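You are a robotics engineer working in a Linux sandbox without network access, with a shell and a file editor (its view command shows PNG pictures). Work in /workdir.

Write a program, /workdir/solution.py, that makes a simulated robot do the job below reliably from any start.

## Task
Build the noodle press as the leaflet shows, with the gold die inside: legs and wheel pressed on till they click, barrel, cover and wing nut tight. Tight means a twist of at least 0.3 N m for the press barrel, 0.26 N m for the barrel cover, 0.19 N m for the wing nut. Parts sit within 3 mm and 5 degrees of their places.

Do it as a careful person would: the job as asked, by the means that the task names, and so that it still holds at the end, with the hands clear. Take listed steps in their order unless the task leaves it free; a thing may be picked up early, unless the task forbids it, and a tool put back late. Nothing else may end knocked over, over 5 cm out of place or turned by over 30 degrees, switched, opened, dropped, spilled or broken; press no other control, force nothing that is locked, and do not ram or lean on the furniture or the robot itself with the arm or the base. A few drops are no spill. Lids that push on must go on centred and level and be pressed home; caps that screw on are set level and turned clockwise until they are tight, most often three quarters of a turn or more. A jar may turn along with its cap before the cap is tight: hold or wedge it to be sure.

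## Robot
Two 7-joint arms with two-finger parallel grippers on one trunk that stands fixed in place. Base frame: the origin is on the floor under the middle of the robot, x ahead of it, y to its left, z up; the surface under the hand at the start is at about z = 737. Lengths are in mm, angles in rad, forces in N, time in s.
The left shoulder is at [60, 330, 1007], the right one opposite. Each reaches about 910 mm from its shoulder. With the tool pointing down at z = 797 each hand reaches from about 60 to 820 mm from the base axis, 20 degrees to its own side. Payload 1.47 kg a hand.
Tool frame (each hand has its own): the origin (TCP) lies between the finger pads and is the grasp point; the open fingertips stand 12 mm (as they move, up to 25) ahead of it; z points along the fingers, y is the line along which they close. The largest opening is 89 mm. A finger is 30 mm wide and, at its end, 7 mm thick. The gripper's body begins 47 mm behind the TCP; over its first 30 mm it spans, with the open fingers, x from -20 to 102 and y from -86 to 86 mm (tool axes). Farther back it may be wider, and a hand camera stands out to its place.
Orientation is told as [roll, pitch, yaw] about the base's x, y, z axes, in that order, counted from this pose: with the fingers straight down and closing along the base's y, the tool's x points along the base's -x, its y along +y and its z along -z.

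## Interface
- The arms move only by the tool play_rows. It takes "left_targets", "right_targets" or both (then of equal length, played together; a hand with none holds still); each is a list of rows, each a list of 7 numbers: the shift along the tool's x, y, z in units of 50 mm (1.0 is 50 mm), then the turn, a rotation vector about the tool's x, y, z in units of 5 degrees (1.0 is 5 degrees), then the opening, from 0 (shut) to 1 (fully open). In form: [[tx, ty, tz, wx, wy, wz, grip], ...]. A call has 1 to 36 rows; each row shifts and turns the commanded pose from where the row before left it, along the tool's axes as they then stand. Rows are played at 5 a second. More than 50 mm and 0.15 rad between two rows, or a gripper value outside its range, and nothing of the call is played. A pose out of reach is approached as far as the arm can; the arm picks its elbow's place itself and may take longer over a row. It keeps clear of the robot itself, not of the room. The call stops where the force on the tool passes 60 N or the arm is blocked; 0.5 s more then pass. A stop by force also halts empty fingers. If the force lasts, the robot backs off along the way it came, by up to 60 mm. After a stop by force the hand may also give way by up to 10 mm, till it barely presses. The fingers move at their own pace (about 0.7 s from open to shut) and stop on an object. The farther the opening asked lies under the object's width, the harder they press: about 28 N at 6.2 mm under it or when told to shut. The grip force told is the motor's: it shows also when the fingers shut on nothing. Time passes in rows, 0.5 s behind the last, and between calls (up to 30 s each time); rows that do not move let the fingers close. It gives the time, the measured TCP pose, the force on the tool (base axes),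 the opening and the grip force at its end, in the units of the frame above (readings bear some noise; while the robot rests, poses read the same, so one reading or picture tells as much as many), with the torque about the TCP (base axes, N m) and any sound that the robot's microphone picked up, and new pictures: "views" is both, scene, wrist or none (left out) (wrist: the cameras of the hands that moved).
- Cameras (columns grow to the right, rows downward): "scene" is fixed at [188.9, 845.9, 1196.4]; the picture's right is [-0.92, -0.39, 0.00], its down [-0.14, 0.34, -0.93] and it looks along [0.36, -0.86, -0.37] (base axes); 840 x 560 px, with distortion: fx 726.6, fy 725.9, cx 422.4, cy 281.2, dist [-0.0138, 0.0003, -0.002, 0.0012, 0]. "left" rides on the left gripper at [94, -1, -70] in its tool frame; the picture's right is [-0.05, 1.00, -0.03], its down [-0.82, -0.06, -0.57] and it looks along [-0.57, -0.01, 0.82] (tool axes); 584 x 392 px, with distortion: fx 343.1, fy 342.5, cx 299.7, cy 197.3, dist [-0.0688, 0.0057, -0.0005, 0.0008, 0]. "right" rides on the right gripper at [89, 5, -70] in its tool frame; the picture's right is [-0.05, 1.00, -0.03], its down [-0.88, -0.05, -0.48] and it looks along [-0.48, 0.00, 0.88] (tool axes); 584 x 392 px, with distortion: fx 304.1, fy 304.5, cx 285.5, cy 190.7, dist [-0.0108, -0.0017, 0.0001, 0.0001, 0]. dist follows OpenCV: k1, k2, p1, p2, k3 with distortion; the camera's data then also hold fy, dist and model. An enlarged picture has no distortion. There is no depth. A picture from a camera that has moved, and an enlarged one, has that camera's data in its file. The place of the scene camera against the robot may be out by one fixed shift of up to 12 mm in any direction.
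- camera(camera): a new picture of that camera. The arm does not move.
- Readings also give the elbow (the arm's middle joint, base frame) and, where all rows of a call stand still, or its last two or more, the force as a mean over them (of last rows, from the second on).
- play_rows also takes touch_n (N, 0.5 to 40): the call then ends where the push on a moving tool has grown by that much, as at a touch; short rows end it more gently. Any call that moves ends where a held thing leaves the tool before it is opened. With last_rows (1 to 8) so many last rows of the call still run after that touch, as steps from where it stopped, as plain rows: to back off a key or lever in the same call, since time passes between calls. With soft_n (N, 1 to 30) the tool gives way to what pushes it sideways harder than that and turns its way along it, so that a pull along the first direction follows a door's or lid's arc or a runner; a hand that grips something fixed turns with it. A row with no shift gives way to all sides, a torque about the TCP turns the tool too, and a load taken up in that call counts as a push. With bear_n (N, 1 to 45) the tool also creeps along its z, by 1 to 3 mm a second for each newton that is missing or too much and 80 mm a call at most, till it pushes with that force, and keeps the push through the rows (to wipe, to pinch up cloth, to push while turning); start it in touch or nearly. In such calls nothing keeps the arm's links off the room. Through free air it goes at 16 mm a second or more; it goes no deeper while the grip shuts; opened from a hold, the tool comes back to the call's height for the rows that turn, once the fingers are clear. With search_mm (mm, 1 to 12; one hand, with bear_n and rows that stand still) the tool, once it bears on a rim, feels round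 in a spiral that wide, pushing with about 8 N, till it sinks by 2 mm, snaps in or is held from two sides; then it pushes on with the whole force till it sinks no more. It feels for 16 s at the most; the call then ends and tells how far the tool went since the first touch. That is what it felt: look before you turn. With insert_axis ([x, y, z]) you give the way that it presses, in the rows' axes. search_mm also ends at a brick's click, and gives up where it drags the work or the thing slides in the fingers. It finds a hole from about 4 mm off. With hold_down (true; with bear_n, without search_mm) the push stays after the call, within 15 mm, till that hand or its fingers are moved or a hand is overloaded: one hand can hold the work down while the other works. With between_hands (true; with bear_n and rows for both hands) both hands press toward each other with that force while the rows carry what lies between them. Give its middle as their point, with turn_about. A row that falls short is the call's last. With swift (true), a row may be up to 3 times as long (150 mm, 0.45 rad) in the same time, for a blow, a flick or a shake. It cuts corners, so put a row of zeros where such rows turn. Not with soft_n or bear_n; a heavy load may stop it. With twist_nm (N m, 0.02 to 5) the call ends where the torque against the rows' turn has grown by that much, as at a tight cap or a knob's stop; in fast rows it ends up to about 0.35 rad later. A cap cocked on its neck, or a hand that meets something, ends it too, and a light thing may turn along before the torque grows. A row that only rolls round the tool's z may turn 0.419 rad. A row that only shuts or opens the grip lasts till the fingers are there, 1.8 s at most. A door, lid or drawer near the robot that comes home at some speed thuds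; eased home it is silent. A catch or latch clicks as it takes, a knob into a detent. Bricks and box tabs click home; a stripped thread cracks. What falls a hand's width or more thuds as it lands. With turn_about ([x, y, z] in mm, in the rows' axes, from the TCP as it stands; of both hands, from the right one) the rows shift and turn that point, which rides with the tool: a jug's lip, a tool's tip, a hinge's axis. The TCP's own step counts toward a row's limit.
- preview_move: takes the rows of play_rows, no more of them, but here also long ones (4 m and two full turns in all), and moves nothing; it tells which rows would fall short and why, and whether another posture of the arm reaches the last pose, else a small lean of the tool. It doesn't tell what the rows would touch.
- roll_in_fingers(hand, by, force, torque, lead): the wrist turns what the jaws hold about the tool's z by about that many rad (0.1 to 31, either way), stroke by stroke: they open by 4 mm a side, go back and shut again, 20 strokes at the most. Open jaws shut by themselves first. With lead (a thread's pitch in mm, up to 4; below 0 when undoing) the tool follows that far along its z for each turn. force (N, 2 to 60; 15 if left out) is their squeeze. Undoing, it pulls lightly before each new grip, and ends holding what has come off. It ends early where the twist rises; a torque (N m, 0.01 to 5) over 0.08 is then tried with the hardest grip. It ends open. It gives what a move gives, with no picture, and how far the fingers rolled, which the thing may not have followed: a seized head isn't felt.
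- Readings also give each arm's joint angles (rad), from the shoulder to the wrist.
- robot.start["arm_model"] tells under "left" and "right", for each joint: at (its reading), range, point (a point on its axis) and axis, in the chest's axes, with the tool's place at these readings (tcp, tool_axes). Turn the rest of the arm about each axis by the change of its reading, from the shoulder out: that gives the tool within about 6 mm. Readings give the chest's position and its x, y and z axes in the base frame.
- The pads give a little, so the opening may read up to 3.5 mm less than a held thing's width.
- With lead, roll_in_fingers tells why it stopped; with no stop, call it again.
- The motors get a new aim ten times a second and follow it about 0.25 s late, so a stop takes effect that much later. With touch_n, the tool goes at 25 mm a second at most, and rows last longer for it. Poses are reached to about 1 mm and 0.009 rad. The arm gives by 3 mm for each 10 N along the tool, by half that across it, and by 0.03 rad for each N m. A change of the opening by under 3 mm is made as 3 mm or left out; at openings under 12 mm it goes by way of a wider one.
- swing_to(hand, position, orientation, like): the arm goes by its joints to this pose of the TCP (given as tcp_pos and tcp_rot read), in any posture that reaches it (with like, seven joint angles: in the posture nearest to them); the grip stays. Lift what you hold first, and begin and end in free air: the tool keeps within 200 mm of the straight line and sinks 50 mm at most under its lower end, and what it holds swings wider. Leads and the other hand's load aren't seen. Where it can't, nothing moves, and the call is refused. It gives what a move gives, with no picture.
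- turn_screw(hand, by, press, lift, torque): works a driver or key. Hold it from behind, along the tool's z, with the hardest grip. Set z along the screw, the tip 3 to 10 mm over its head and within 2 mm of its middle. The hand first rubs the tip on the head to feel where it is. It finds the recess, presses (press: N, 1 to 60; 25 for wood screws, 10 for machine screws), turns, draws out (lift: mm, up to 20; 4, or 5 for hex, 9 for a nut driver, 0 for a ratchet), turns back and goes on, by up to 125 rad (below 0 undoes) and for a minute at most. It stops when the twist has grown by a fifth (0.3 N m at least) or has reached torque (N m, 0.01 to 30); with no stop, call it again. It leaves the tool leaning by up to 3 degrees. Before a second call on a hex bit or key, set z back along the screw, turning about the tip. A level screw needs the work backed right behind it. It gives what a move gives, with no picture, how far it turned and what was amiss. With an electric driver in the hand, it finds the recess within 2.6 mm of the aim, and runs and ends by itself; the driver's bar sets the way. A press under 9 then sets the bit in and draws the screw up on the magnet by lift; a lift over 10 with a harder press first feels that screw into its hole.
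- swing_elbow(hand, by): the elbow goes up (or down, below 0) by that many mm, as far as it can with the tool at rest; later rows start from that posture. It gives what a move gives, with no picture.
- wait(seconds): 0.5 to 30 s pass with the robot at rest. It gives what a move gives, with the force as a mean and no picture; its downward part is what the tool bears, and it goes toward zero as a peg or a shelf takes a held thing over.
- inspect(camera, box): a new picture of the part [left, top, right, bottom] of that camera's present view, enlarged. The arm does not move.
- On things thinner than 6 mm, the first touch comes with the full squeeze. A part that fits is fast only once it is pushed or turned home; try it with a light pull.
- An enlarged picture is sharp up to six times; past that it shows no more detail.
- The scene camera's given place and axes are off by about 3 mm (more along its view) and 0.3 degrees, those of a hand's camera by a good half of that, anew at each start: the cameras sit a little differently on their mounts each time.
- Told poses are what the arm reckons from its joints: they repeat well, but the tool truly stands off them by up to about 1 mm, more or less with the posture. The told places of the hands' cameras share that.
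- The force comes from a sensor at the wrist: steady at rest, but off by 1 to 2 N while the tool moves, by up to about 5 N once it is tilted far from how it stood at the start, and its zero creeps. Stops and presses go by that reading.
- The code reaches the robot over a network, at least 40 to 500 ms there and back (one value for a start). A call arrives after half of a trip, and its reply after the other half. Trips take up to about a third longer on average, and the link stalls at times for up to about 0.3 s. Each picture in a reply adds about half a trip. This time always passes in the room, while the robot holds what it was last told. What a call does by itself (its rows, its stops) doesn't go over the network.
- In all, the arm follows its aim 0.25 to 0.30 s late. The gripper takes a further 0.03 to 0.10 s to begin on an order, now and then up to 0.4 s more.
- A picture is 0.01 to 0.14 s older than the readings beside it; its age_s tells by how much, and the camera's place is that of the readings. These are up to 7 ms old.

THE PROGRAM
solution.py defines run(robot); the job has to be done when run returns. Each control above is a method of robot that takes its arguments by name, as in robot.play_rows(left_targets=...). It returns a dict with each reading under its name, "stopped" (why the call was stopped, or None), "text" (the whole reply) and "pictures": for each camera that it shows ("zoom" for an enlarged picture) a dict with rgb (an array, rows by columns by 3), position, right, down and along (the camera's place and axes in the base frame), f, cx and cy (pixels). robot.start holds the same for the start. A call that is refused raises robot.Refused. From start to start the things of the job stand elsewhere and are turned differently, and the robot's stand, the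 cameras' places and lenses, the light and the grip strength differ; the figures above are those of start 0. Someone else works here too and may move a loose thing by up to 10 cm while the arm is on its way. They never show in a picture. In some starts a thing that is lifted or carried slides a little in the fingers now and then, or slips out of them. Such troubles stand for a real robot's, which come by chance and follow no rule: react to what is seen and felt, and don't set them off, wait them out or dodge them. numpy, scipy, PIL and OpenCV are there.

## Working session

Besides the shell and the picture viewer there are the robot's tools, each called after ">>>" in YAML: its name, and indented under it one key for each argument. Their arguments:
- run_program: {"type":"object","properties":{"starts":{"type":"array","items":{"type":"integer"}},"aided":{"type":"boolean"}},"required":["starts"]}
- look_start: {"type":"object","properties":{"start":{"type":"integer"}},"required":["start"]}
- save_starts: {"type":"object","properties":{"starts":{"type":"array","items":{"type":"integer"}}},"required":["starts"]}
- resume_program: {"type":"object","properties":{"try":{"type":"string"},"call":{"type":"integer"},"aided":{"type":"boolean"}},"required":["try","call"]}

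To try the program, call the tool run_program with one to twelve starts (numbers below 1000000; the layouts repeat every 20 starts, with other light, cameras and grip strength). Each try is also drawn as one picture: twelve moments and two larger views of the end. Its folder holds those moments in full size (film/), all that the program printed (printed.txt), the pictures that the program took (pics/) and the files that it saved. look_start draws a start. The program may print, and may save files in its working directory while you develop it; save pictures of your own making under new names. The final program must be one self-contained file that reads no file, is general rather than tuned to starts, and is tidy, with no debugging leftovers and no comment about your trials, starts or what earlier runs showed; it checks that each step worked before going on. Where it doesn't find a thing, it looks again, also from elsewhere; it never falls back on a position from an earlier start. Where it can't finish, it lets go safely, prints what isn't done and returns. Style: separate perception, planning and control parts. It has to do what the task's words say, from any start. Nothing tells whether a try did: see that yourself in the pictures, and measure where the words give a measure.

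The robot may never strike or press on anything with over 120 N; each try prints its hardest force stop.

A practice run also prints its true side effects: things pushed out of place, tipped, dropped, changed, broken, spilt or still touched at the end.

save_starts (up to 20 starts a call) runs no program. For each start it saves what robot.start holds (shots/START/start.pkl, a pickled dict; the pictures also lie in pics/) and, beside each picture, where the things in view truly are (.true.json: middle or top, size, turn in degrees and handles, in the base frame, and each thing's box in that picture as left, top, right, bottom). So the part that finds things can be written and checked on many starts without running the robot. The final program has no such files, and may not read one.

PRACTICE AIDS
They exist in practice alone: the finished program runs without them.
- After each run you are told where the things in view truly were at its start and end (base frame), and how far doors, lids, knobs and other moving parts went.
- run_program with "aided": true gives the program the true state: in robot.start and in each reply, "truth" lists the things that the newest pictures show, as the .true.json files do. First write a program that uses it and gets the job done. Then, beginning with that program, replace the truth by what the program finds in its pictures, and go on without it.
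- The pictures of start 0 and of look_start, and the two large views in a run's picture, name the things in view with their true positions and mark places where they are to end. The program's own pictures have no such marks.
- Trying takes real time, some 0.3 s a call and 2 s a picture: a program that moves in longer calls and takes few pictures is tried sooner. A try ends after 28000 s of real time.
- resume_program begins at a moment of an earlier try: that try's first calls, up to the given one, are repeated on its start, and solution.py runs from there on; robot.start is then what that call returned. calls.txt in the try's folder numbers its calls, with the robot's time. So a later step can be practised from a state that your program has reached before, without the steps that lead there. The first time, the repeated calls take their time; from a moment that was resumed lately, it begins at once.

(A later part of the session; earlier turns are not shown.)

```bash
cd /workdir && wc -l src/*.py && cat src/00_head.py src/10_kit.py src/20_fit.py
```

```text
  299 src/00_head.py
  108 src/10_kit.py
  181 src/20_fit.py
   51 src/22_camera.py
  144 src/24_search.py
  152 src/26_scene.py
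  327 src/30_plan.py
  176 src/40_control.py
  327 src/50_job.py
 1765 total
"""Builds the noodle press with two arms.

The file has five parts: geometry (shapes of the kit), perception (fitting those shapes to edges in
the hand cameras' pictures), planning (reach, clearance and grasps), control (guarded arm moves) and
the job (the leaflet's steps, each one checked). Lengths are in mm, angles in rad, forces in N.
"""
import contextlib
import itertools
from dataclasses import dataclass, field, replace
from functools import cached_property

import cv2
import numpy as np
from scipy import ndimage
from scipy.spatial import cKDTree
from scipy.spatial.transform import Rotation

# ======================================================================================
# Geometry
# ======================================================================================

X, Y, Z = np.eye(3)
DEG = np.pi / 180
DOWN = np.diag([-1.0, 1.0, -1.0])
HANDS = ("left", "right")
OTHER = {"left": "right", "right": "left"}
SIDE = {"left": 1, "right": -1}
norm = np.linalg.norm


def unit(v):
    return v / (norm(v, axis=-1, keepdims=True) + 1e-12)


def wrap(angle, period=2 * np.pi):
    return (angle + period / 2) % period - period / 2


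def heading(v):
    return np.arctan2(v[1], v[0])


def level(angle):
    """The level unit vector with this heading."""
    return np.array([np.cos(angle), np.sin(angle), 0.0])


def angle_between(a, b):
    return np.arctan2(norm(np.cross(a, b)), a @ b)


def turn(vector):
    return cv2.Rodrigues(np.asarray(vector, float))[0]


def turn_vector(matrix):
    return Rotation.from_matrix(matrix).as_rotvec()


def turn_onto(a, b):
    """The smallest turn that takes direction a to direction b."""
    return turn(unit(np.cross(a, b)) * angle_between(a, b))


def square_grid(reach, step):
    line = np.arange(-round(reach / step), round(reach / step) + 1) * step
    return np.stack(np.meshgrid(line, line), -1).reshape(-1, 2)


@dataclass(frozen=True, eq=False)
class Pose:
    p: np.ndarray = field(default_factory=lambda: np.zeros(3))
    R: np.ndarray = field(default_factory=lambda: np.eye(3))

    def __call__(self, points):
        return np.asarray(points) @ self.R.T + self.p

    def __matmul__(self, other):
        return Pose(self(other.p), self.R @ other.R)

    @property
    def axis(self):
        return self.R[:, 2]

    def inverse(self):
        return Pose(-self.p @ self.R, self.R.T)

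    def local(self, points):
        return (np.asarray(points) - self.p) @ self.R

    def shifted(self, by):
        return Pose(self.p + by, self.R)

    def backed(self, by):
        return self.shifted(-by * self.axis)

    def turned(self, matrix, about):
        return Pose(about + matrix @ (self.p - about), matrix @ self.R)


class Lathe:
    """A solid of revolution about z, given by its closed (radius, height) profile."""

    def __init__(self, profile, at=(0, 0), faint=()):
        self.profile = np.array(profile, float)
        self.at = np.array([*at, 0.0])
        self.rims = [tuple(c) for i, c in enumerate(self.profile) if c[0] > 0 and i not in faint]
        self.r, self.h = self.profile.T
        self.dr, self.dh = (np.roll(self.profile, -1, 0) - self.profile).T

    def creases(self, step):
        for r, h in self.rims:
            a = np.linspace(0, 2 * np.pi, max(16, int(2 * np.pi * r / step)), endpoint=False) + r + h
            yield self.at + np.c_[r * np.cos(a), r * np.sin(a), h + 0 * a], np.c_[-np.sin(a), np.cos(a), 0 * a]

    def skin(self, step):
        section = [(r + t * dr, h + t * dh) for r, h, dr, dh in zip(self.r, self.h, self.dr, self.dh)
                   for t in np.arange(0, 1, step / max(step, np.hypot(dr, dh)))]
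        return np.vstack([points for points, _ in Lathe(section, self.at[:2]).creases(step)])

    def outlines(self, eye, step):
        eye = eye - self.at
        for r, h, dr, dh in zip(self.r, self.h, self.dr, self.dh):
            if abs(dh) < 4 or r <= 0:
                continue
            c = (r + dr * (eye[2] - h) / dh) / (np.hypot(*eye[:2]) + 1e-9)
            count = max(2, int(abs(dh) / step))
            for side in (-1, 1) if abs(c) < 0.95 else ():
                out = level(heading(eye) + side * np.arccos(c))
                run = dr * out + dh * Z
                yield (self.at + r * out + h * Z + np.outer((np.arange(count) + 0.5) / count, run),
                       np.tile(unit(run), (count, 1)))

    def blocks(self, points, rays):
        """Which of the rays from these points run into the solid."""
        o = points - self.at
        dh = np.where(np.abs(self.dh) < 1e-3, 1e-3, self.dh)
        slope = self.dr / dh
        rise = o[:, 2:] - self.h
        r0, r1 = self.r + slope * rise, slope * rays[:, 2:]
        a = (rays[:, :2] ** 2).sum(1)[:, None] - r1 ** 2
        b = (o * rays)[:, :2].sum(1)[:, None] - r0 * r1
        square = b * b - a * ((o[:, :2] ** 2).sum(1)[:, None] - r0 ** 2)
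        hit = np.zeros(len(o), bool)
        for sign in (-1, 1):
            t = (sign * np.sqrt(np.abs(square)) - b) / (a + 1e-12)
            along = (rise + t * rays[:, 2:]) / dh
            hit |= ((square > 0) & (t > 0.2) & (along >= 0) & (along <= 1)).any(1)
        return hit


class Slab:
    """A convex anticlockwise outline with round holes, drawn out from low to high along a frame's z."""

    def __init__(self, outline, low, high, holes=(), frame=Pose()):
        self.outline, self.low, self.high = np.array(outline, float), low, high
        self.holes, self.frame = holes, frame
        self.sides = np.roll(self.outline, -1, 0) - self.outline

    def creases(self, step):
        for h in (self.low, self.high):
            for corner, side in zip(self.outline, self.sides):
                count = max(1, int(norm(side) / step))
                flat = corner + np.outer((np.arange(count) + 0.5) / count, side)
                yield (self.frame(np.c_[flat, np.full(count, h)]),
                       np.tile(self.frame.R[:, :2] @ unit(side), (count, 1)))
            for x, y, r in self.holes:
                for points, tangents in Lathe([(r, h)], (x, y)).creases(step / 3):
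                    yield self.frame(points), tangents @ self.frame.R.T

    def outlines(self, eye, step):
        return ()

    def covers(self, flat):
        inward = unit(self.sides[:, ::-1] * [-1, 1])
        inside = (flat @ inward.T > (self.outline * inward).sum(1)).all(1)
        for x, y, r in self.holes:
            inside &= norm(flat - (x, y), axis=1) > r
        return inside

    def skin(self, step):
        flat = square_grid(np.abs(self.outline).max(), step)
        flat = flat[self.covers(flat)]
        top = self.frame(np.c_[flat, np.full(len(flat), self.high)])
        return np.vstack([top, *(points for points, _ in self.creases(step))])

    def blocks(self, points, rays):
        o, d = self.frame.local(points), rays @ self.frame.R
        hit = np.zeros(len(o), bool)
        for h in np.linspace(self.low, self.high, 4):
            t = (h - o[:, 2]) / (d[:, 2] + 1e-12)
            hit |= (t > 0.2) & self.covers(o[:, :2] + t[:, None] * d[:, :2])
        return hit


class Strokes:
    """Straight edges with no body behind them."""

    def __init__(self, ends):
        self.ends = np.array(ends, float)

    def creases(self, step):
        for a, b in self.ends:
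            points = np.linspace(a, b, int(norm(b - a) / step) + 1)
            yield points, np.tile(unit(b - a), (len(points), 1))

    def skin(self, step):
        return self.ends[:, 0]

    def outlines(self, eye, step):
        return ()

    def blocks(self, points, rays):
        return np.zeros(len(points), bool)


def rounded_box(x0, x1, y0, y1, radius):
    centres = [(x1 - radius, y1 - radius), (x0 + radius, y1 - radius),
               (x0 + radius, y0 + radius), (x1 - radius, y0 + radius)]
    return [np.array(c) + radius * level((k + i / 4) * np.pi / 2)[:2] for k, c in enumerate(centres) for i in range(5)]


class Shape:
    """A part's solids in kit units, standing on z = 0.

    It looks the same after each period of spin (0: round); lying is its tilt when it rests on its side.
    """

    def __init__(self, name, solids, step, period=0.0, lying=None):
        self.name, self.solids, self.step, self.period, self.lying = name, solids, step, period, lying
        self.creases = [c for solid in solids for c in solid.creases(step)]
        self.corners = np.vstack([points for points, _ in self.creases])
        self.skin = np.vstack([solid.skin(4) for solid in solids])
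        self.radius = norm(self.corners[:, :2], axis=1).max()
        self.height = self.corners[:, 2].max()
        self.middle = np.round((self.corners.min(0) + self.corners.max(0)) / 2 * (1, 1, 10)) / (1, 1, 10)
        self.extent = norm(self.corners - self.middle, axis=1).max()


@dataclass(frozen=True, eq=False)
class Thing:
    """A shape at a pose; scale is the kit's mm per unit, and score tells how well pictures bear it out."""
    shape: Shape
    pose: Pose
    scale: float
    score: float = 0.0

    def point(self, local):
        return self.pose(np.asarray(local, float) * self.scale)

    def at(self, pose):
        return replace(self, pose=pose)

    def shifted(self, by):
        return self.at(self.pose.shifted(by))

    def upright(self):
        return self.at(self.pose.turned(turn_onto(self.pose.axis, Z), self.middle))

    @cached_property
    def middle(self):
        return self.point(self.shape.middle)

    @cached_property
    def corners(self):
        return self.point(self.shape.corners)

    @property
    def extent(self):
        return self.shape.extent * np.max(self.scale)

    @property
    def tilt(self):
        return angle_between(self.pose.axis, Z)

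    def hides(self, points, eye):
        """Which points this thing hides from the eye."""
        rays = unit(eye - points)
        toward = self.middle - points
        near = (toward * toward).sum(1) - (toward * rays).sum(1) ** 2 < (self.extent + 1) ** 2
        hidden = np.zeros(len(points), bool)
        if near.any():
            o, d = self.pose.local(points[near]) / self.scale, unit(rays[near] @ self.pose.R / self.scale)
            hidden[near] = np.any([solid.blocks(o, d) for solid in self.shape.solids], 0)
        return hidden

    def edges(self, eye, others=(), most=2000):
        """Points and tangents of the edges that show from the eye, in kit units."""
        local_eye = self.pose.local(eye) / self.scale
        lines = self.shape.creases + [o for s in self.shape.solids for o in s.outlines(local_eye, self.shape.step)]
        points, tangents = (np.vstack(column) for column in zip(*lines))
        thin = max(1, len(points) // most)
        points, tangents = points[::thin], tangents[::thin]
        for thing in (self, *others):
            shown = ~thing.hides(self.point(points), eye)
            points, tangents = points[shown], tangents[shown]
        return points, tangents




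EDGEWISE = Pose(R=np.c_[X, Z, -Y])
CORNERS = [(40, 40), (-40, 40), (40, -40), (-40, -40)]
POCKETS = [(80, 30), (80, -30)]
BOARD = np.array([(-324, -157.5, -19.6), (341, 99, -11)])
BASE_BLOCK = np.array([(-64, -58.1, -11), (105.7, 58.1, 0)])


def spun(angle):
    return Pose(R=turn(Z * angle))


def tube(inner, outer, low, high, at=(0, 0)):
    return Lathe([(inner, low), (outer, low), (outer, high), (inner, high)], at)


BASE = Shape("base", [Slab(rounded_box(*BASE_BLOCK.T[:2].ravel(), 10), -11, 0, [(*c, 5.1) for c in CORNERS]),
                      tube(22.8, 24.6, 0, 3.5), *[tube(19.8, 22.7, 0, 2.9, at) for at in POCKETS]], 3, 2 * np.pi)
DIE = Shape("die", [Lathe([(0, 0), (18.3, 0), (19, 0.7), (19, 9.2), (18.3, 10), (0, 10)])], 1.5)
BOWL = Shape("bowl", [Lathe([(0, 0), (21.4, 0), (21.4, 4.2), (31.5, 19.9), (31.5, 28.8), (30.8, 29.5), (29.2, 29.5),
                             (28.9, 28.9), (28.9, 19.45), (19.1, 4.6), (0, 4.6)])], 2)
LEG = Shape("leg", [Lathe([(0, 0), (3.55, 0), (4.55, 1), (4.55, 8.9), (6.55, 8.9), (6.55, 58.5), (2.95, 58.5),
                           (2.95, 65.7), (1.9, 66.9), (0, 66.9)])], 1, lying=90 * DEG)
PLATE = Shape("plate", [Slab(rounded_box(-49.85, 49.85, -49.85, 49.85, 8.3), 0, 4.5, [(*c, 3.7) for c in CORNERS] + [(0, 0, 16.6)]),
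                        Lathe([(16.6, 4.5), (24.2, 4.5), (24.2, 16.2), (23.7, 17), (20.4, 17), (19.6, 16.2),
                               (19.6, 13.2), (16.6, 13.2)])], 2.5, np.pi / 2)
RING = Shape("ring", [Lathe([(19.5, 0), (23.7, 0), (23.7, 6.2), (20.4, 6.2), (19.5, 5.3)])], 1.5)
BARREL = Shape("barrel", [Lathe([(25, 0), (27.4, 0), (27.4, 18.85), (26.95, 19.95), (21.25, 19.95), (21.25, 72.3),
                                 (20.55, 73), (18.6, 73), (17.7, 72.1), (17.7, 17), (25, 17)])], 2, lying=96.6 * DEG)
PISTON = Shape("piston", [Lathe([(0, 0), (17, 0), (17, 11), (16.4, 11.65), (5.3, 11.65), (5.3, 74.9), (3.3, 74.9),
                                 (3.3, 106.9), (2.55, 107.9), (0, 107.9)])], 1.2, lying=98 * DEG)
COVER = Shape("cover", [Lathe([(21.6, 0), (24.6, 0), (24.6, 12.7), (24, 13.4), (10.05, 13.4), (10.05, 21.25),
                               (9.45, 21.85), (6.1, 21.85), (5.6, 21.25), (5.6, 10), (21.6, 10)])], 1.5)
WHEEL = Shape("wheel", [Lathe([(30.4, 0.45), (33, 0.45), (34.9, 2.65), (34.9, 6.8), (33, 9), (30.4, 9), (28.3, 6.8),
                               (28.3, 2.65)]),
                        Lathe([(3.7, 0), (11.6, 0), (11.6, 17.3), (10.9, 18.2), (4.8, 18.2), (3.7, 17)]),
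                        *[Slab(rounded_box(11.6, 28.3, -2.85, 2.85, 0)[::5], 1.95, 7.1, frame=spun(k * np.pi / 2))
                          for k in range(4)]], 2, np.pi / 2)
WASHER = Shape("washer", [Lathe([(3.7, 0), (10, 0), (10, 2.3), (9.7, 2.6), (4.2, 2.6), (3.7, 2.1)])], 0.8)
WING = [(6.6, 2.8), (12.25, 6), (15.5, 12.7), (13.95, 17.5), (9.3, 16.8), (5.5, 8.35)]
NUT = Shape("nut", [tube(4.15, 6.7, 0, 8.6), *[Slab(WING, -1.65, 1.65, frame=spun(a * DEG) @ EDGEWISE)
                                              for a in (90, -90)]], 0.8, np.pi, lying=90 * DEG)
PEG = Shape("peg", [Lathe([(0, 0), (6.5, 0), (6.5, 6), (2.9, 6), (2.9, 13), (0, 13)])], 0.8)

FULL_OPENING = 88.8
FINGER = Shape("finger", [Slab(rounded_box(-15.5, 15.5, -0.3, 7.5, 0)[::5], -15, 0),
                          Slab(rounded_box(-15.5, 15.5, -70, 0, 0)[::5], -7.5, 0.3, frame=EDGEWISE),
                          Slab(rounded_box(-14, 14, -70, -14, 0)[::5], -11, -7.5, frame=EDGEWISE),
                          Slab(rounded_box(-17, 17, -70, -37, 0)[::5], -32, -11, frame=EDGEWISE)], 10)
FINGER_OUTLINE = np.array([[(-16, 0.33, -33), (-16, 0.33, -5)], [(-11.7, 0.33, -0.05), (10.4, 0.33, -0.05)],
                           [(13.45, 3.1, 0.03), (13.45, 6.4, 0.03)], [(14.45, 7.38, -3.5), (14.45, 7.38, -11.5)],
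                           [(11.8, 10.36, -17.5), (11.8, 10.43, -33)]])


def fingertip(opening):
    """How far the fingertips stand ahead of the TCP; they swing on 55 mm links."""
    return np.sqrt(55 ** 2 - (opening / 2 - 8.935) ** 2) - 30.04


@dataclass(frozen=True)
class Grip:
    """Where a shape is taken: at a radius, between two heights. Only soft parts aren't gripped with all force."""
    radius: float
    low: float
    high: float
    squeeze: float = FULL_OPENING


GRIPS = {DIE: Grip(19, 0.7, 9.2), BOWL: Grip(31.5, 19.9, 28.8), LEG: Grip(6.55, 25, 58.5), PLATE: Grip(24.2, 6, 16.2),
         RING: Grip(23.7, 0, 6.2, squeeze=2.3), BARREL: Grip(21.25, 26, 72), PISTON: Grip(5.3, 50, 74.9),
         COVER: Grip(24.6, 0, 12.7), WHEEL: Grip(11.6, 8, 17.3), WASHER: Grip(10, 0, 2.3), NUT: Grip(15.5, 10, 15.5)}


@dataclass(frozen=True)
class Step:
    """One part's place in the press.

    The seat is given in the kit units of the first part named in on; a second one there gives the axis. The part
    first meets the press entry units above the seat, and may be let go slack mm above it. Hue bounds its colour
    against the board, as (channel of colour(), sign, limit). Twist is the torque that makes it tight, in N m.
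    """
    name: str
    shape: Shape
    on: tuple
    seat: tuple
    entry: float
    slack: float
    hue: tuple = ()
    clicks: bool = False
    twist: float = 0.0


GOLDEN = ((1, -1, -0.25),)
STEPS = {step.name: step for step in (
    Step("black die", DIE, ("base",), (*POCKETS[0], 0), 2.9, 1.8, ((1, 1, -0.1), (2, -1, -0.4))),
    Step("white die", DIE, ("base",), (*POCKETS[1], 0), 2.9, 1.8, ((1, 1, -0.1), (2, 1, 0.05))),
    Step("bowl", BOWL, ("base",), (0, 0, 0), 3.5, 1.8),
    *(Step(f"leg {k + 1}", LEG, ("base",), (*at, -8.9), 8.9, 4.5, clicks=True) for k, at in enumerate(CORNERS)),
    Step("collar plate", PLATE, ("base",), (0, 0, 49.8), 8.4, 2.2, ((0, 1, 0.25),)),
    Step("gold die", DIE, ("collar plate",), (0, 0, 13.2), 3.8, 1.8, GOLDEN),
    Step("sealing ring", RING, ("collar plate", "gold die"), (0, 0, 17), 6.2, 2.2, ((0, -1, -0.35),)),
    Step("barrel", BARREL, ("collar plate",), (0, 0, 12.6), 10.6, 3, twist=0.3),
    Step("piston", PISTON, ("barrel",), (0, 0, 17), 56, 8),
    Step("cover", COVER, ("barrel", "piston"), (0, 0, 69), 56, 3, GOLDEN, twist=0.26),
    Step("wheel", WHEEL, ("cover", "piston"), (0, 0, 28.9), 33, 7, ((2, -1, -0.5),), clicks=True),
    Step("washer", WASHER, ("wheel",), (0, 0, 18.2), 14.8, 6, ((1, 1, 0.1),)),
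    Step("wing nut", NUT, ("wheel",), (0, 0, 26), 7, 4, GOLDEN, twist=0.19))}
# ======================================================================================
# Perception
# ======================================================================================

SHAPE_ERROR = 0.003


class View:
    """An undistorted picture with its camera's pose, and the edges found in it."""
    BINS = 12

    def __init__(self, picture, camera, fingers=()):
        self.rgb, self.camera, self.fingers = picture["rgb"], camera, list(fingers)
        self.f, self.centre = picture["f"], np.array([picture["cx"], picture["cy"]]) - 0.5
        self.size = np.array(self.rgb.shape[1::-1])

    def project(self, points):
        local = self.camera.local(points)
        return self.f * local[..., :2] / np.maximum(local[..., 2:], 1.0) + self.centre

    def ray(self, pixels):
        flat = (np.asarray(pixels, float) - self.centre) / self.f
        return unit(flat @ self.camera.R[:, :2].T + self.camera.axis)

    def on_level(self, pixels, z):
        rays = self.ray(pixels)
        return self.camera.p + rays * (z - self.camera.p[2]) / np.minimum(rays[..., 2:], -1e-3)

    def pixels_per_mm(self, point):
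        return self.f / max(self.camera.local(point)[2], 1.0)

    def shows(self, pixels, margin=3):
        return ((pixels >= margin) & (pixels < self.size - margin - 1)).all(-1)

    @cached_property
    def edgels(self):
        """Sub-pixel places, normals and strengths (0 to 1) of the picture's colour edges."""
        image = cv2.GaussianBlur(self.rgb.astype(np.float32), (0, 0), 0.8)
        gx, gy = (cv2.Scharr(image, cv2.CV_32F, *d) / 32 for d in ((1, 0), (0, 1)))
        xx, yy, xy = (gx * gx).sum(2), (gy * gy).sum(2), (gx * gy).sum(2)
        size = np.sqrt((xx + yy + np.hypot(xx - yy, 2 * xy)) / 2)
        contrast = np.sqrt(((gx * gx + gy * gy) / (image + 40) ** 2).sum(2))
        floor = max(0.012, 2.5 * np.median(contrast))
        rows, columns = np.nonzero(contrast > floor)
        angle = np.arctan2(2 * xy[rows, columns], (xx - yy)[rows, columns]) / 2
        places, normals, here = np.c_[columns, rows], np.c_[np.cos(angle), np.sin(angle)], size[rows, columns]
        before, after = (ndimage.map_coordinates(size, (places + s * normals).T[::-1], order=1) for s in (-1, 1))
        peak = (here > before) & (here >= after)
        places = places + normals * ((after - before) / (2 * (2 * here - before - after) + 1e-9))[:, None]
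        return places[peak], normals[peak], np.minimum(1.0, contrast[rows, columns][peak] / (2 * floor))

    @cached_property
    def distances(self):
        """For each edge direction, every pixel's distance to such an edge, in quarter pixels."""
        places, normals, strengths = self.edgels
        columns, rows = np.clip(np.rint(places).astype(int), 0, self.size - 1).T
        angles = heading(normals.T)
        maps = []
        for k in range(self.BINS):
            chosen = (np.abs(wrap(angles - k * np.pi / self.BINS, np.pi)) < 0.26) & (strengths > 0.6)
            free = np.ones(self.size[::-1], np.uint8)
            free[rows[chosen], columns[chosen]] = 0
            maps.append(np.minimum(4 * cv2.distanceTransform(free, cv2.DIST_L2, 3), 255).astype(np.uint8))
        return np.array(maps)

    @cached_property
    def tree(self):
        return cKDTree(self.keys(*self.edgels[:2]))

    @staticmethod
    def keys(places, normals):
        nx, ny = normals.T
        return np.c_[places, 4 * (nx * nx - ny * ny), 8 * nx * ny]

    def trace(self, thing, points, tangents):
        """Pixels and picture normals of a thing's edge points."""
        pixels = self.project(thing.point(points))
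        along = unit(self.project(thing.point(points + 0.1 * tangents)) - pixels)
        return pixels, along[:, ::-1] * [1, -1]

    def support(self, pixels, normals, tolerance):
        """How near (0 to 1) each pixel is to an edge of its direction; 0 outside the picture."""
        bins = np.rint(np.arctan2(normals[..., 1], normals[..., 0]) * self.BINS / np.pi).astype(int) % self.BINS
        cells = np.clip(np.rint(pixels).astype(int), 0, self.size - 1)
        table = np.exp(-0.5 * (np.arange(256) / 4 / tolerance) ** 2).astype(np.float32)
        return table[self.distances[bins, cells[..., 1], cells[..., 0]]] * self.shows(pixels, 0)

    def best_shift(self, pixels, normals, reach):
        """The shift, within reach pixels, that lays these edge points best on the picture's edges."""
        thin = max(1, len(pixels) // 160)
        pixels, normals = pixels[::thin], normals[::thin]
        step = max(1.0, reach / 14)
        shifts = square_grid(reach, step)
        while True:
            merit = self.support(pixels + shifts[:, None], normals, max(1.0, 0.7 * step)).mean(1)
            best = shifts[np.argsort(-merit)[:10]]
            if step <= 1:
                return best[0]
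            step = max(1.0, step / 2.5)
            shifts = (best[:, None] + square_grid(2 * step, step)).reshape(-1, 2)

    def match(self, pixels, normals):
        """Each point's offset along its normal to the nearest like edge, and the trust in that match."""
        places, found, strengths = self.edgels
        if len(places) == 0:
            return np.zeros(len(pixels)), np.zeros(len(pixels))
        nearest = self.tree.query(self.keys(pixels, normals))[1]
        gap = places[nearest] - pixels
        offset = (gap * normals).sum(1)
        aside = (gap ** 2).sum(1) - offset ** 2
        alike = np.abs((found[nearest] * normals).sum(1))
        return offset, strengths[nearest] * (alike > 0.9) * (aside < 6 + 0.3 * offset ** 2)


def freedom(shift, tilt, spin=0.0, size=0.0, axes=np.eye(3), axis=Z):
    """How far a fit may move a thing: columns of spreads of (shift, turn, scale)."""
    spread = np.zeros((7, 8))
    spread[:3, :3] = axes * shift
    spread[3:6, 3:6] = (np.eye(3) - np.outer(axis, axis)) @ (axes * tilt)
    spread[3:6, 6] = spin * axis
    spread[6, 7] = size
    return spread


def loose(thing, shift, tilt):
    """The freedom of a thing that may be off in every way."""
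    return freedom(shift, tilt, max(tilt, 0.03) * bool(thing.shape.period), axis=thing.pose.axis)


def moved(thing, change):
    """The thing shifted, turned about its middle and rescaled by a (shift, turn, scale) vector."""
    R, scale = turn(change[3:6]) @ thing.pose.R, thing.scale * (1 + change[6])
    return replace(thing, pose=Pose(thing.middle + change[:3] - R @ (scale * thing.shape.middle), R), scale=scale)


def pixel_gradients(view, world, normals):
    """How far each point's pixel moves along its normal for each mm that the point moves."""
    local = view.camera.local(world)
    depth = local[:, 2:]
    slope = np.c_[normals, -(normals * local[:, :2] / depth).sum(1)] * view.f / depth
    return slope @ view.camera.R.T


def fit(guess, views, spread, reach=6.0, others=(), slack=0.4, coarse=1.0):
    """Lays a thing's edges on those of the views, each of which may be off by about slack mm."""
    spread = np.c_[np.eye(7)[6] * SHAPE_ERROR, spread]
    shared = spread.shape[1]
    thing, state = guess, np.zeros(shared + 2 * len(views))
    own = [slice(shared + 2 * i, shared + 2 * i + 2) for i in range(len(views))]
    zooms = [view.pixels_per_mm(guess.middle) for view in views]
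    marks = []
    for round_, tolerance in enumerate(np.geomspace(coarse, 0.2, 12)):
        if round_ % 5 == 0:
            edges = [thing.edges(v.camera.p, [*others, *v.fingers]) for v in views]
        normal, pull, marks = np.eye(len(state)), -state, [np.zeros(10)]
        for view, (points, tangents), mine, zoom in zip(views, edges, own, zooms):
            pixels, normals = view.trace(thing, points, tangents)
            if round_ == 0 and reach and view.shows(pixels).sum() > 8:
                state[mine] = view.best_shift(pixels, normals, reach * zoom) / (slack * zoom)
                pull[mine] = -state[mine]
            pixels = pixels + state[mine] * slack * zoom
            shown = view.shows(pixels)
            if shown.sum() < 8:
                continue
            world, pixels, normals = thing.point(points[shown]), pixels[shown], normals[shown]
            offset, trust = view.match(pixels, normals)
            width = max(0.6, tolerance * zoom)
            weight = trust * np.exp(-0.5 * (offset / width) ** 2) / width ** 2 * min(1, 80 / len(points))
            slope = pixel_gradients(view, world, normals)
            arm = world - thing.middle
            rows = np.zeros((len(world), len(state)))
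            rows[:, :shared] = np.c_[slope, np.cross(arm, slope), (slope * arm).sum(1)] @ spread
            rows[:, mine] = normals * slack * zoom
            normal += rows.T @ (rows * weight[:, None])
            pull += rows.T @ (weight * offset)
            marks.append(trust * np.exp(-0.5 * (offset / max(0.8, 0.3 * zoom)) ** 2))
        state = state + np.linalg.solve(normal, pull)
        thing = moved(guess, spread @ state[:shared])
    discord = np.mean(state[shared:] ** 2) if views else 0.0
    score = np.concatenate(marks).mean() / (1 + (discord / 25) ** 2)
    return replace(moved(guess, spread[:, 1:] @ state[1:shared]), score=float(score))
```

```bash
cd /workdir && cat src/22_camera.py src/24_search.py src/26_scene.py
```

```text
def camera_pose(picture):
    u, _, v = np.linalg.svd(np.c_[picture["right"], picture["down"], picture["along"]])
    return Pose(np.array(picture["position"], float), u @ v)


class HandCamera:
    """A hand's camera: its lens, and its true place on the gripper."""

    def __init__(self, picture, tool):
        self.mount = tool.inverse() @ camera_pose(picture)
        self.correction = Pose()
        self.size = np.array(picture["rgb"].shape[1::-1])
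        self.f, self.centre = picture["f"], np.array([picture["cx"], picture["cy"]])
        self.barrel = picture.get("dist", [0])[0]

    def view(self, picture, tool, opening):
        pad = Pose(np.array([0, opening / 2, fingertip(opening)]))
        fingers = [Thing(FINGER, tool @ spun(a) @ pad, 1.0) for a in (0, np.pi)]
        return View(picture, camera_pose(picture) @ self.correction, fingers)

    def box(self, tool, points):
        """The part of the picture to enlarge so that it shows these points."""
        local = (tool @ self.mount).local(points)
        flat = np.clip(local[:, :2] / np.maximum(local[:, 2:], 1.0), -1.2, 1.2)
        pixels = self.f * flat * (1 + self.barrel * (flat ** 2).sum(1, keepdims=True)) + self.centre
        low, high = np.clip([pixels.min(0), pixels.max(0)], 0, self.size - 1)
        half = (self.size - 1) * np.clip(((high - low) / (self.size - 1)).max(), 1 / 6, 1) / 2
        middle = np.clip((low + high) / 2, half, self.size - 1 - half)
        return np.round([*(middle - half), *(middle + half)], 1).tolist()

    def tiles(self, count):
        """Overlapping boxes, count by count, that cover the picture."""
        span = (self.size - 1) * min(1.0, 1.075 / count)
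        lefts, tops = np.linspace(0, self.size - 1 - span, count).T
        return [np.round([x, y, x + span[0], y + span[1]], 1).tolist() for y in tops for x in lefts]

    def calibrate(self, views, tool, opening):
        """Sets the camera's place right by where it sees its own fingers; tells whether that worked."""
        outline = FINGER_OUTLINE + (0, opening / 2, fingertip(opening))
        jaws = Thing(Shape("jaws", [Strokes(outline * (1, side, 1)) for side in (1, -1)], 0.5), tool, 1.0)
        for view in views:
            view.fingers = []
        seen = max((fit(jaws, views, freedom(2, 0.001, 0.001), reach, slack=0.02, coarse=coarse)
                    for reach, coarse in ((5, 1), (0, 3))), key=lambda thing: thing.score)
        if seen.score < 0.75:
            return False
        true_mount = seen.pose.inverse() @ tool @ self.mount
        self.correction, self.mount = self.correction @ self.mount.inverse() @ true_mount, true_mount
        return True


def showing(views, thing):
    """The views in which a good part of the thing lies."""
    return [v for v in views if v.shows(v.project(thing.corners[::5])).mean() > 0.15]


def agreement(thing, view, tolerance):
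    """The share of a thing's edges that lie within about tolerance mm of a like edge in the view."""
    pixels, normals = view.trace(thing, *thing.edges(view.camera.p, most=150))
    return view.support(pixels, normals, tolerance * view.pixels_per_mm(thing.middle)).mean()


def covered(view, things, margin):
    """A mask of the pixels within margin of these things."""
    mask = np.zeros(view.size[::-1], np.uint8)
    for thing in things:
        hull = cv2.convexHull(np.clip(view.project(thing.corners), -3e4, 3e4).astype(np.int32))
        cv2.fillConvexPoly(mask, hull, 1)
    return cv2.dilate(mask, np.ones((2 * margin + 1,) * 2)) > 0


def colour(thing, views, others=()):
    """Logarithms of a thing's red to green, its blue to green and its brightness, against what lies around it."""
    contrasts = []
    for view in showing(views, thing):
        reach = 1.5 * thing.extent * view.pixels_per_mm(thing.middle)
        pixels = np.rint(view.project(thing.middle) + square_grid(reach, reach / 16)).astype(int)
        pixels = pixels[view.shows(pixels)]
        pixels = pixels[~covered(view, [*others, *view.fingers], 1)[pixels[:, 1], pixels[:, 0]]]
        on = thing.hides(view.camera.p + 2000 * view.ray(pixels), view.camera.p)
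        if on.sum() > 8 and (~on).sum() > 8:
            tones = np.log(view.rgb[pixels[:, 1], pixels[:, 0]] + 8.0) @ [[1, 0, 1 / 3], [-1, -1, 1 / 3], [0, 1, 1 / 3]]
            contrasts.append(tones[on] - np.median(tones[~on], 0))
    return np.median(np.vstack(contrasts), 0) if contrasts else np.zeros(3)


def free_edges(view, height, region, known, cell):
    """Slopes, directions and lengths of the view's edges that lie in the region and on no known thing."""
    places, normals, strengths = view.edgels
    ground = view.on_level(places, height)
    columns, rows = np.clip(np.rint(places).astype(int), 0, view.size - 1).T
    drawn = np.zeros(view.size[::-1], np.uint8)
    drawn[rows, columns] = strengths > 0.7
    _, chains, stats, _ = cv2.connectedComponentsWithStats(drawn)
    long = (stats[chains[rows, columns], cv2.CC_STAT_AREA] >= 8) & (strengths > 0.7)
    chosen = np.nonzero(long & region(ground, 30) & ~covered(view, [*known, *view.fingers], 4)[rows, columns])[0]
    if len(chosen) < 40:
        return None
    pixel = view.camera.local(ground)[:, 2] / view.f
    thin = max(1, int(1.3 * cell / np.median(pixel[chosen])))
    angles = heading(normals.T) % np.pi
    chosen = chosen[::thin][np.argsort(angles[chosen[::thin]])]
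    rays = view.ray(places[chosen])
    return (np.tile((rays[:, :2] / rays[:, 2:]).T, 3), np.concatenate([angles[chosen] + k * np.pi for k in (-1, 0, 1)]),
            np.tile((pixel * thin)[chosen], 3))


def vote(view, thing, edges, cell, count):
    """The thing at its likeliest level shifts: each edge in the view votes with each like edge of the thing."""
    slopes, angles, lengths = edges
    eye = view.camera.p
    centred = thing.shifted(eye + np.r_[slopes.mean(1), 1] * (thing.middle - eye)[2] - thing.middle)
    points, tangents = centred.edges(eye, most=110)
    own_angles = heading(view.trace(centred, points, tangents)[1].T) % np.pi
    first, last = np.searchsorted(angles, [own_angles - 0.2, own_angles + 0.2])
    own = np.repeat(np.arange(len(points)), last - first)
    if len(own) == 0:
        return []
    seen = np.arange(len(own)) + (last - np.cumsum(last - first))[own]
    offsets = (thing.point(points) - eye).T / cell
    cells = [np.rint(slopes[k][seen] * offsets[2][own] - offsets[k][own]).astype(int) for k in (0, 1)]
    corner = np.array([c.min() - 5 for c in cells])
    size = np.array([c.max() + 6 for c in cells]) - corner
    tally = np.bincount((cells[0] - corner[0]) * size[1] + cells[1] - corner[1], lengths[seen], size.prod())
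    tally = tally.reshape(size).astype(np.float32) / (len(points) * cell)
    tally = cv2.GaussianBlur(tally, (0, 0), 0.8) - 0.7 * cv2.blur(tally, (9, 9))
    found = []
    for _ in range(count):
        _, top, _, peak = cv2.minMaxLoc(tally)
        found.append(replace(thing.shifted([*(cell * (corner + peak[::-1])), 0]), score=top))
        cv2.circle(tally, peak, int(thing.shape.radius / cell), 0, -1)
    return found


def rests(shape, tier):
    """Turns in which a shape may rest: standing (tier 0), lying or leaning (1), and propped on an edge (2)."""
    def round_about(step, period=2 * np.pi):
        return [turn(Z * a) for a in np.arange(0, max(period, 0.01) - 1e-6, step)]

    step = min(15 * DEG, 7 / shape.extent)
    standing = round_about(step, 0 if shape is WHEEL else shape.period)
    if tier == 0:
        return standing
    if shape.lying is None:
        return [a @ turn(X * tier * 13 * DEG) @ a.T @ s for a in round_about(np.pi / 3 / tier) for s in standing]
    slopes = [0 * X] if tier == 1 else np.array([Y, -Y, X, -X][:4 if shape.period else 2]) * 6.5 / shape.extent
    return [a @ turn(slope) @ turn(Y * shape.lying) for a in round_about(step) for slope in slopes]


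def apart(a, b):
    """Whether two things are far enough from each other to be two."""
    return norm((a.middle - b.middle)[:2]) > 0.6 * (a.shape.radius + b.shape.radius) * a.scale


def proposals(models, views, region, known, count):
    """The likeliest places of any of the models, each with the view that suggests it."""
    cell = np.clip(models[0].extent / 25, 1.2, 4.0)
    found = []
    for view in views:
        edges = free_edges(view, models[0].middle[2], region, known, cell)
        if edges:
            found += [(thing, view) for model in models for thing in vote(view, model, edges, cell, count)]
    found = sorted((f for f in found if region(f[0].middle, 0)), key=lambda f: -f[0].score)[:20 * count]
    chosen = []
    for thing, view in sorted(found, key=lambda f: -f[0].score * agreement(f[0], f[1], 0.7 * cell) ** 2):
        if sum(not apart(thing, other) for other, _ in chosen) < 2:
            chosen.append((thing, view))
    return chosen[:2 * count]


def best_spin(thing, view):
    spins = [thing.at(thing.pose @ spun(a)) for a in np.arange(0, thing.shape.period, 4 * DEG)]
    return max(spins, key=lambda spin: agreement(spin, view, 1.0))


def confirm(guess, source, views, known):
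    """A proposal moved along its line of sight to where all the views agree, and fitted to them."""
    sight = (guess.middle - source.camera.p) / (guess.middle - source.camera.p)[2]
    views = showing(views, guess)
    rises = np.arange(-14, 20, 2.0)
    merit = -1e-3 * np.abs(rises)
    for view in views:
        points, tangents = guess.edges(view.camera.p, [*known, *view.fingers])
        pixels = view.project(guess.point(points) + rises[:, None, None] * sight)
        merit += view.support(pixels, view.trace(guess, points, tangents)[1], view.pixels_per_mm(guess.middle)).sum(1)
    thing = guess.shifted(rises[merit.argmax()] * sight)
    if thing.shape is WHEEL:
        thing = best_spin(thing, source)
    for coarse in (1.5, 0.8):
        thing = fit(thing, views, loose(thing, 3, 0.1), 3, known, slack=0.8, coarse=coarse)
        if thing.score < 0.3:
            break
    return thing


def track(guesses, view, spread, others, reach=6.0):
    """The best fit, in one near view, of any of the guesses."""
    best = replace(guesses[0], score=0.0)
    for guess in guesses:
        best = max(best, fit(guess, [view], spread, reach, others, slack=0.02), key=lambda thing: thing.score)
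        if best.score > 0.62:
            break
    return best


def track_held(guess, view, tool, opening):
    """Where a held thing is, which may have slid down or swung in the fingers. The ring is squeezed oval there."""
    if guess.shape is RING:
        squash = 1 - opening / grip_width(guess)
        oval = replace(guess, pose=guess.pose @ spun(heading(tool.R[:, 0] @ guess.pose.R)),
                       scale=guess.scale * np.array([1 + squash, 1 - squash, 1]))
        return replace(track([oval], view, freedom((3, 0.3, 0.3), 0, axes=tool.R), ()), scale=guess.scale)
    pad = tool((0, 0, 15))
    guesses = [guess.at(guess.pose.turned(turn(swing * tool.R[:, 1]), pad).shifted(-slide * Z))
               for slide, swing in ((0, 0), (10, 0), (20, 0), (0, 0.2), (0, -0.2), (0, 0.4), (0, -0.4))]
    spread = freedom((4, 1, 4), (0.04, 0.1, 0.04), 0.08 * bool(guess.shape.period), axes=tool.R, axis=guess.pose.axis)
    return track(guesses, view, spread, ())


def rescaled(thing, scale):
    return moved(thing, np.r_[np.zeros(6), scale / thing.scale - 1])


def fit_base(guess, views, coarse, rise=6.0):
    """The base, which is level, with its size fitted too."""
    return fit(guess, showing(views, guess), freedom((6, 6, rise), 0, 0.03, 0.03), 3 * coarse, slack=0.8, coarse=coarse)


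def find_base(views, surface):
    """The base, seen from afar on a surface of about this height, or None."""
    models = [Thing(BASE, spun(a).shifted((surface + 25) * Z), 1.15) for a in np.arange(0, 2 * np.pi, 6 * DEG)]
    found = [(fit(guess, [view], freedom((8, 8, 0.1), 0, 0.06, 0.04), 0, coarse=4), view)
             for guess, view in proposals(models, views, lambda p, margin: norm(p[..., :2], axis=-1) < 900, (), 4)]
    base, source = max(found, key=lambda pair: pair[0].score, default=(None, None))
    if base is None or base.score < 0.48:
        return None
    sight = base.middle - source.camera.p
    along = [moved(base, np.r_[k * sight, 0, 0, 0, k]) for k in np.arange(-0.06, 0.061, 0.005)]
    return max(along, key=lambda b: sum(agreement(b, view, 2.0) for view in views) - abs(b.scale - 1.15))


def vicinity(thing, reach):
    """A region for the middles of things near this one; their edges, which are asked for with a margin, lie wider."""
    return lambda points, margin: norm((points - thing.middle)[..., :2], axis=-1) < reach + thing.extent * (margin > 0) + margin


class Scene:
    """What is known of the work place: the base, which tells where its board lies, the parts, and their stands."""
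    BY_SIZE = (PLATE, WHEEL, BARREL, BOWL, COVER, PISTON, RING, DIE, LEG, WASHER, NUT)
    CLEAR, DOUBTFUL = 0.55, 0.3

    def __init__(self, base):
        self.things, self.stands = {"base": base}, []

    @property
    def base(self):
        return self.things["base"]

    def others(self, name):
        return [thing for key, thing in self.things.items() if key != name]

    def in_area(self, points, margin):
        """Which points lie on the board or near it."""
        flat, (low, high) = self.base.pose.local(points)[..., :2], BOARD[:, :2] * self.base.scale
        return ((flat > low - 90 - margin) & (flat < high + 70 + margin)).all(-1)

    def ground(self, points):
        """The heights of base, board or table under points, where these lie well within their edges."""
        local = self.base.pose.local(points) / self.base.scale
        heights = np.full(len(local), BOARD[0, 2])
        for low, high in (BOARD, BASE_BLOCK):
            heights[((local > low + 3) & (local < high - 3))[:, :2].all(1)] = high[2]
        return self.base.pose.p[2] + self.base.scale * heights

    def above_ground(self, thing):
        """The thing, raised if it seems to be sunk into what it lies on."""
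        return thing.shifted(Z * np.clip((self.ground(thing.corners) - thing.corners[:, 2]).max(), 0, 6))

    def merit(self, name, thing, views):
        """A sighting's score, less what speaks against it: its colour, its height, or another part in its place."""
        others = self.others(name)
        if not all(apart(thing, other) for other in others if other.shape is thing.shape):
            return 0.0
        hue = colour(thing, views, others[1:])
        sunk = self.base.point(BOARD[0])[2] - 6 - thing.corners[:, 2].min()
        return (thing.score - 0.02 * max(0.0, sunk)
                - 0.7 * sum(max(0.0, sign * (limit - hue[k])) for k, sign, limit in STEPS[name].hue))

    def sightings(self, shape, tier, views, region, height, others, count):
        """Fits of a shape to whatever looks like it in the region, on ground of about this height."""
        models = [Thing(shape, Pose(R=R), self.base.scale) for R in rests(shape, tier)]
        models = [model.shifted(Z * (height - model.corners[:, 2].min())) for model in models]
        return [confirm(guess, view, views, others) for guess, view in proposals(models, views, region, others, count)]

    def identify(self, names, views):
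        """Enters those of the parts that show clearly in the views; gives the doubtful sightings, likeliest first."""
        doubtful, height = [], self.base.point(BOARD[1])[2]
        for tier, shape in itertools.product(range(3), self.BY_SIZE):
            wanted = [name for name in names if STEPS[name].shape is shape and name not in self.things]
            if not wanted:
                continue
            found = self.sightings(shape, tier, views, self.in_area, height, self.others(None), len(wanted) + 2)
            rated = [(self.merit(name, thing, views), name, thing) for thing in found for name in wanted]
            for merit, name, thing in sorted(rated, key=lambda entry: -entry[0]):
                if name not in self.things and merit > self.CLEAR and self.merit(name, thing, views) > self.CLEAR:
                    self.things[name] = thing
                elif merit > self.DOUBTFUL:
                    doubtful.append((merit, name, thing))
        return [entry[1:] for entry in sorted(doubtful, key=lambda entry: -entry[0]) if entry[1] not in self.things]

    def recognise(self, name, guess, views):
        """The part as near views show it at about the guessed place, or None."""
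        others, height = self.others(name), guess.corners[:, 2].min()
        found = [confirm(guess, views[0], views, others)]
        for tier in range(3):
            if max(self.merit(name, thing, views) for thing in found) < 0.62:
                found += self.sightings(guess.shape, tier, views, vicinity(guess, 30), height, others, 2)
        best = max(found, key=lambda thing: self.merit(name, thing, views))
        return best if self.merit(name, best, views) > 0.47 else None

    def note_stands(self):
        """Takes it that a stand is under each flat part that lies level above the board."""
        for thing in self.things.values():
            rise = (thing.pose.p[2] - self.ground([thing.middle])[0]) / thing.scale
            if thing.shape in (DIE, RING, WASHER, PLATE) and rise > 2.5:
                radius = 0.8 * thing.shape.radius
                stand = Shape("stand", [Lathe([(0, 0), (radius, 0), (radius, 6), (0, 6)])], 4)
                self.stands.append(Thing(stand, Pose(thing.pose.p - rise * thing.scale * Z), thing.scale))

    def note_peg(self, nut, views):
        """Enters the nut's peg, if it stands close to it."""
        pegs = self.sightings(PEG, 0, views, vicinity(nut, 45), self.base.point(BOARD[1])[2], self.others(None), 2)
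        self.stands += [peg for peg in pegs if peg.score > 0.5]

    def seat(self, step):
        """The part as it is to sit on the parts under it."""
        under, guide = self.things[step.on[0]], self.things[step.on[-1]]
        place = under.point(step.seat) + (guide.middle - under.middle) * (1, 1, 0)
        return Thing(step.shape, Pose(place, self.base.pose.R), self.base.scale)

    def is_seated(self, step):
        thing, seat = self.things[step.name], self.seat(step)
        off = thing.middle - seat.middle
        askew = abs(wrap(heading(seat.pose.R.T @ thing.pose.R[:, 0]), PLATE.period)) if thing.shape is PLATE else 0
        return norm(off[:2]) < 2.8 and -12 < off[2] < step.slack + 0.8 and max(thing.tilt, askew) < 4 * DEG
```

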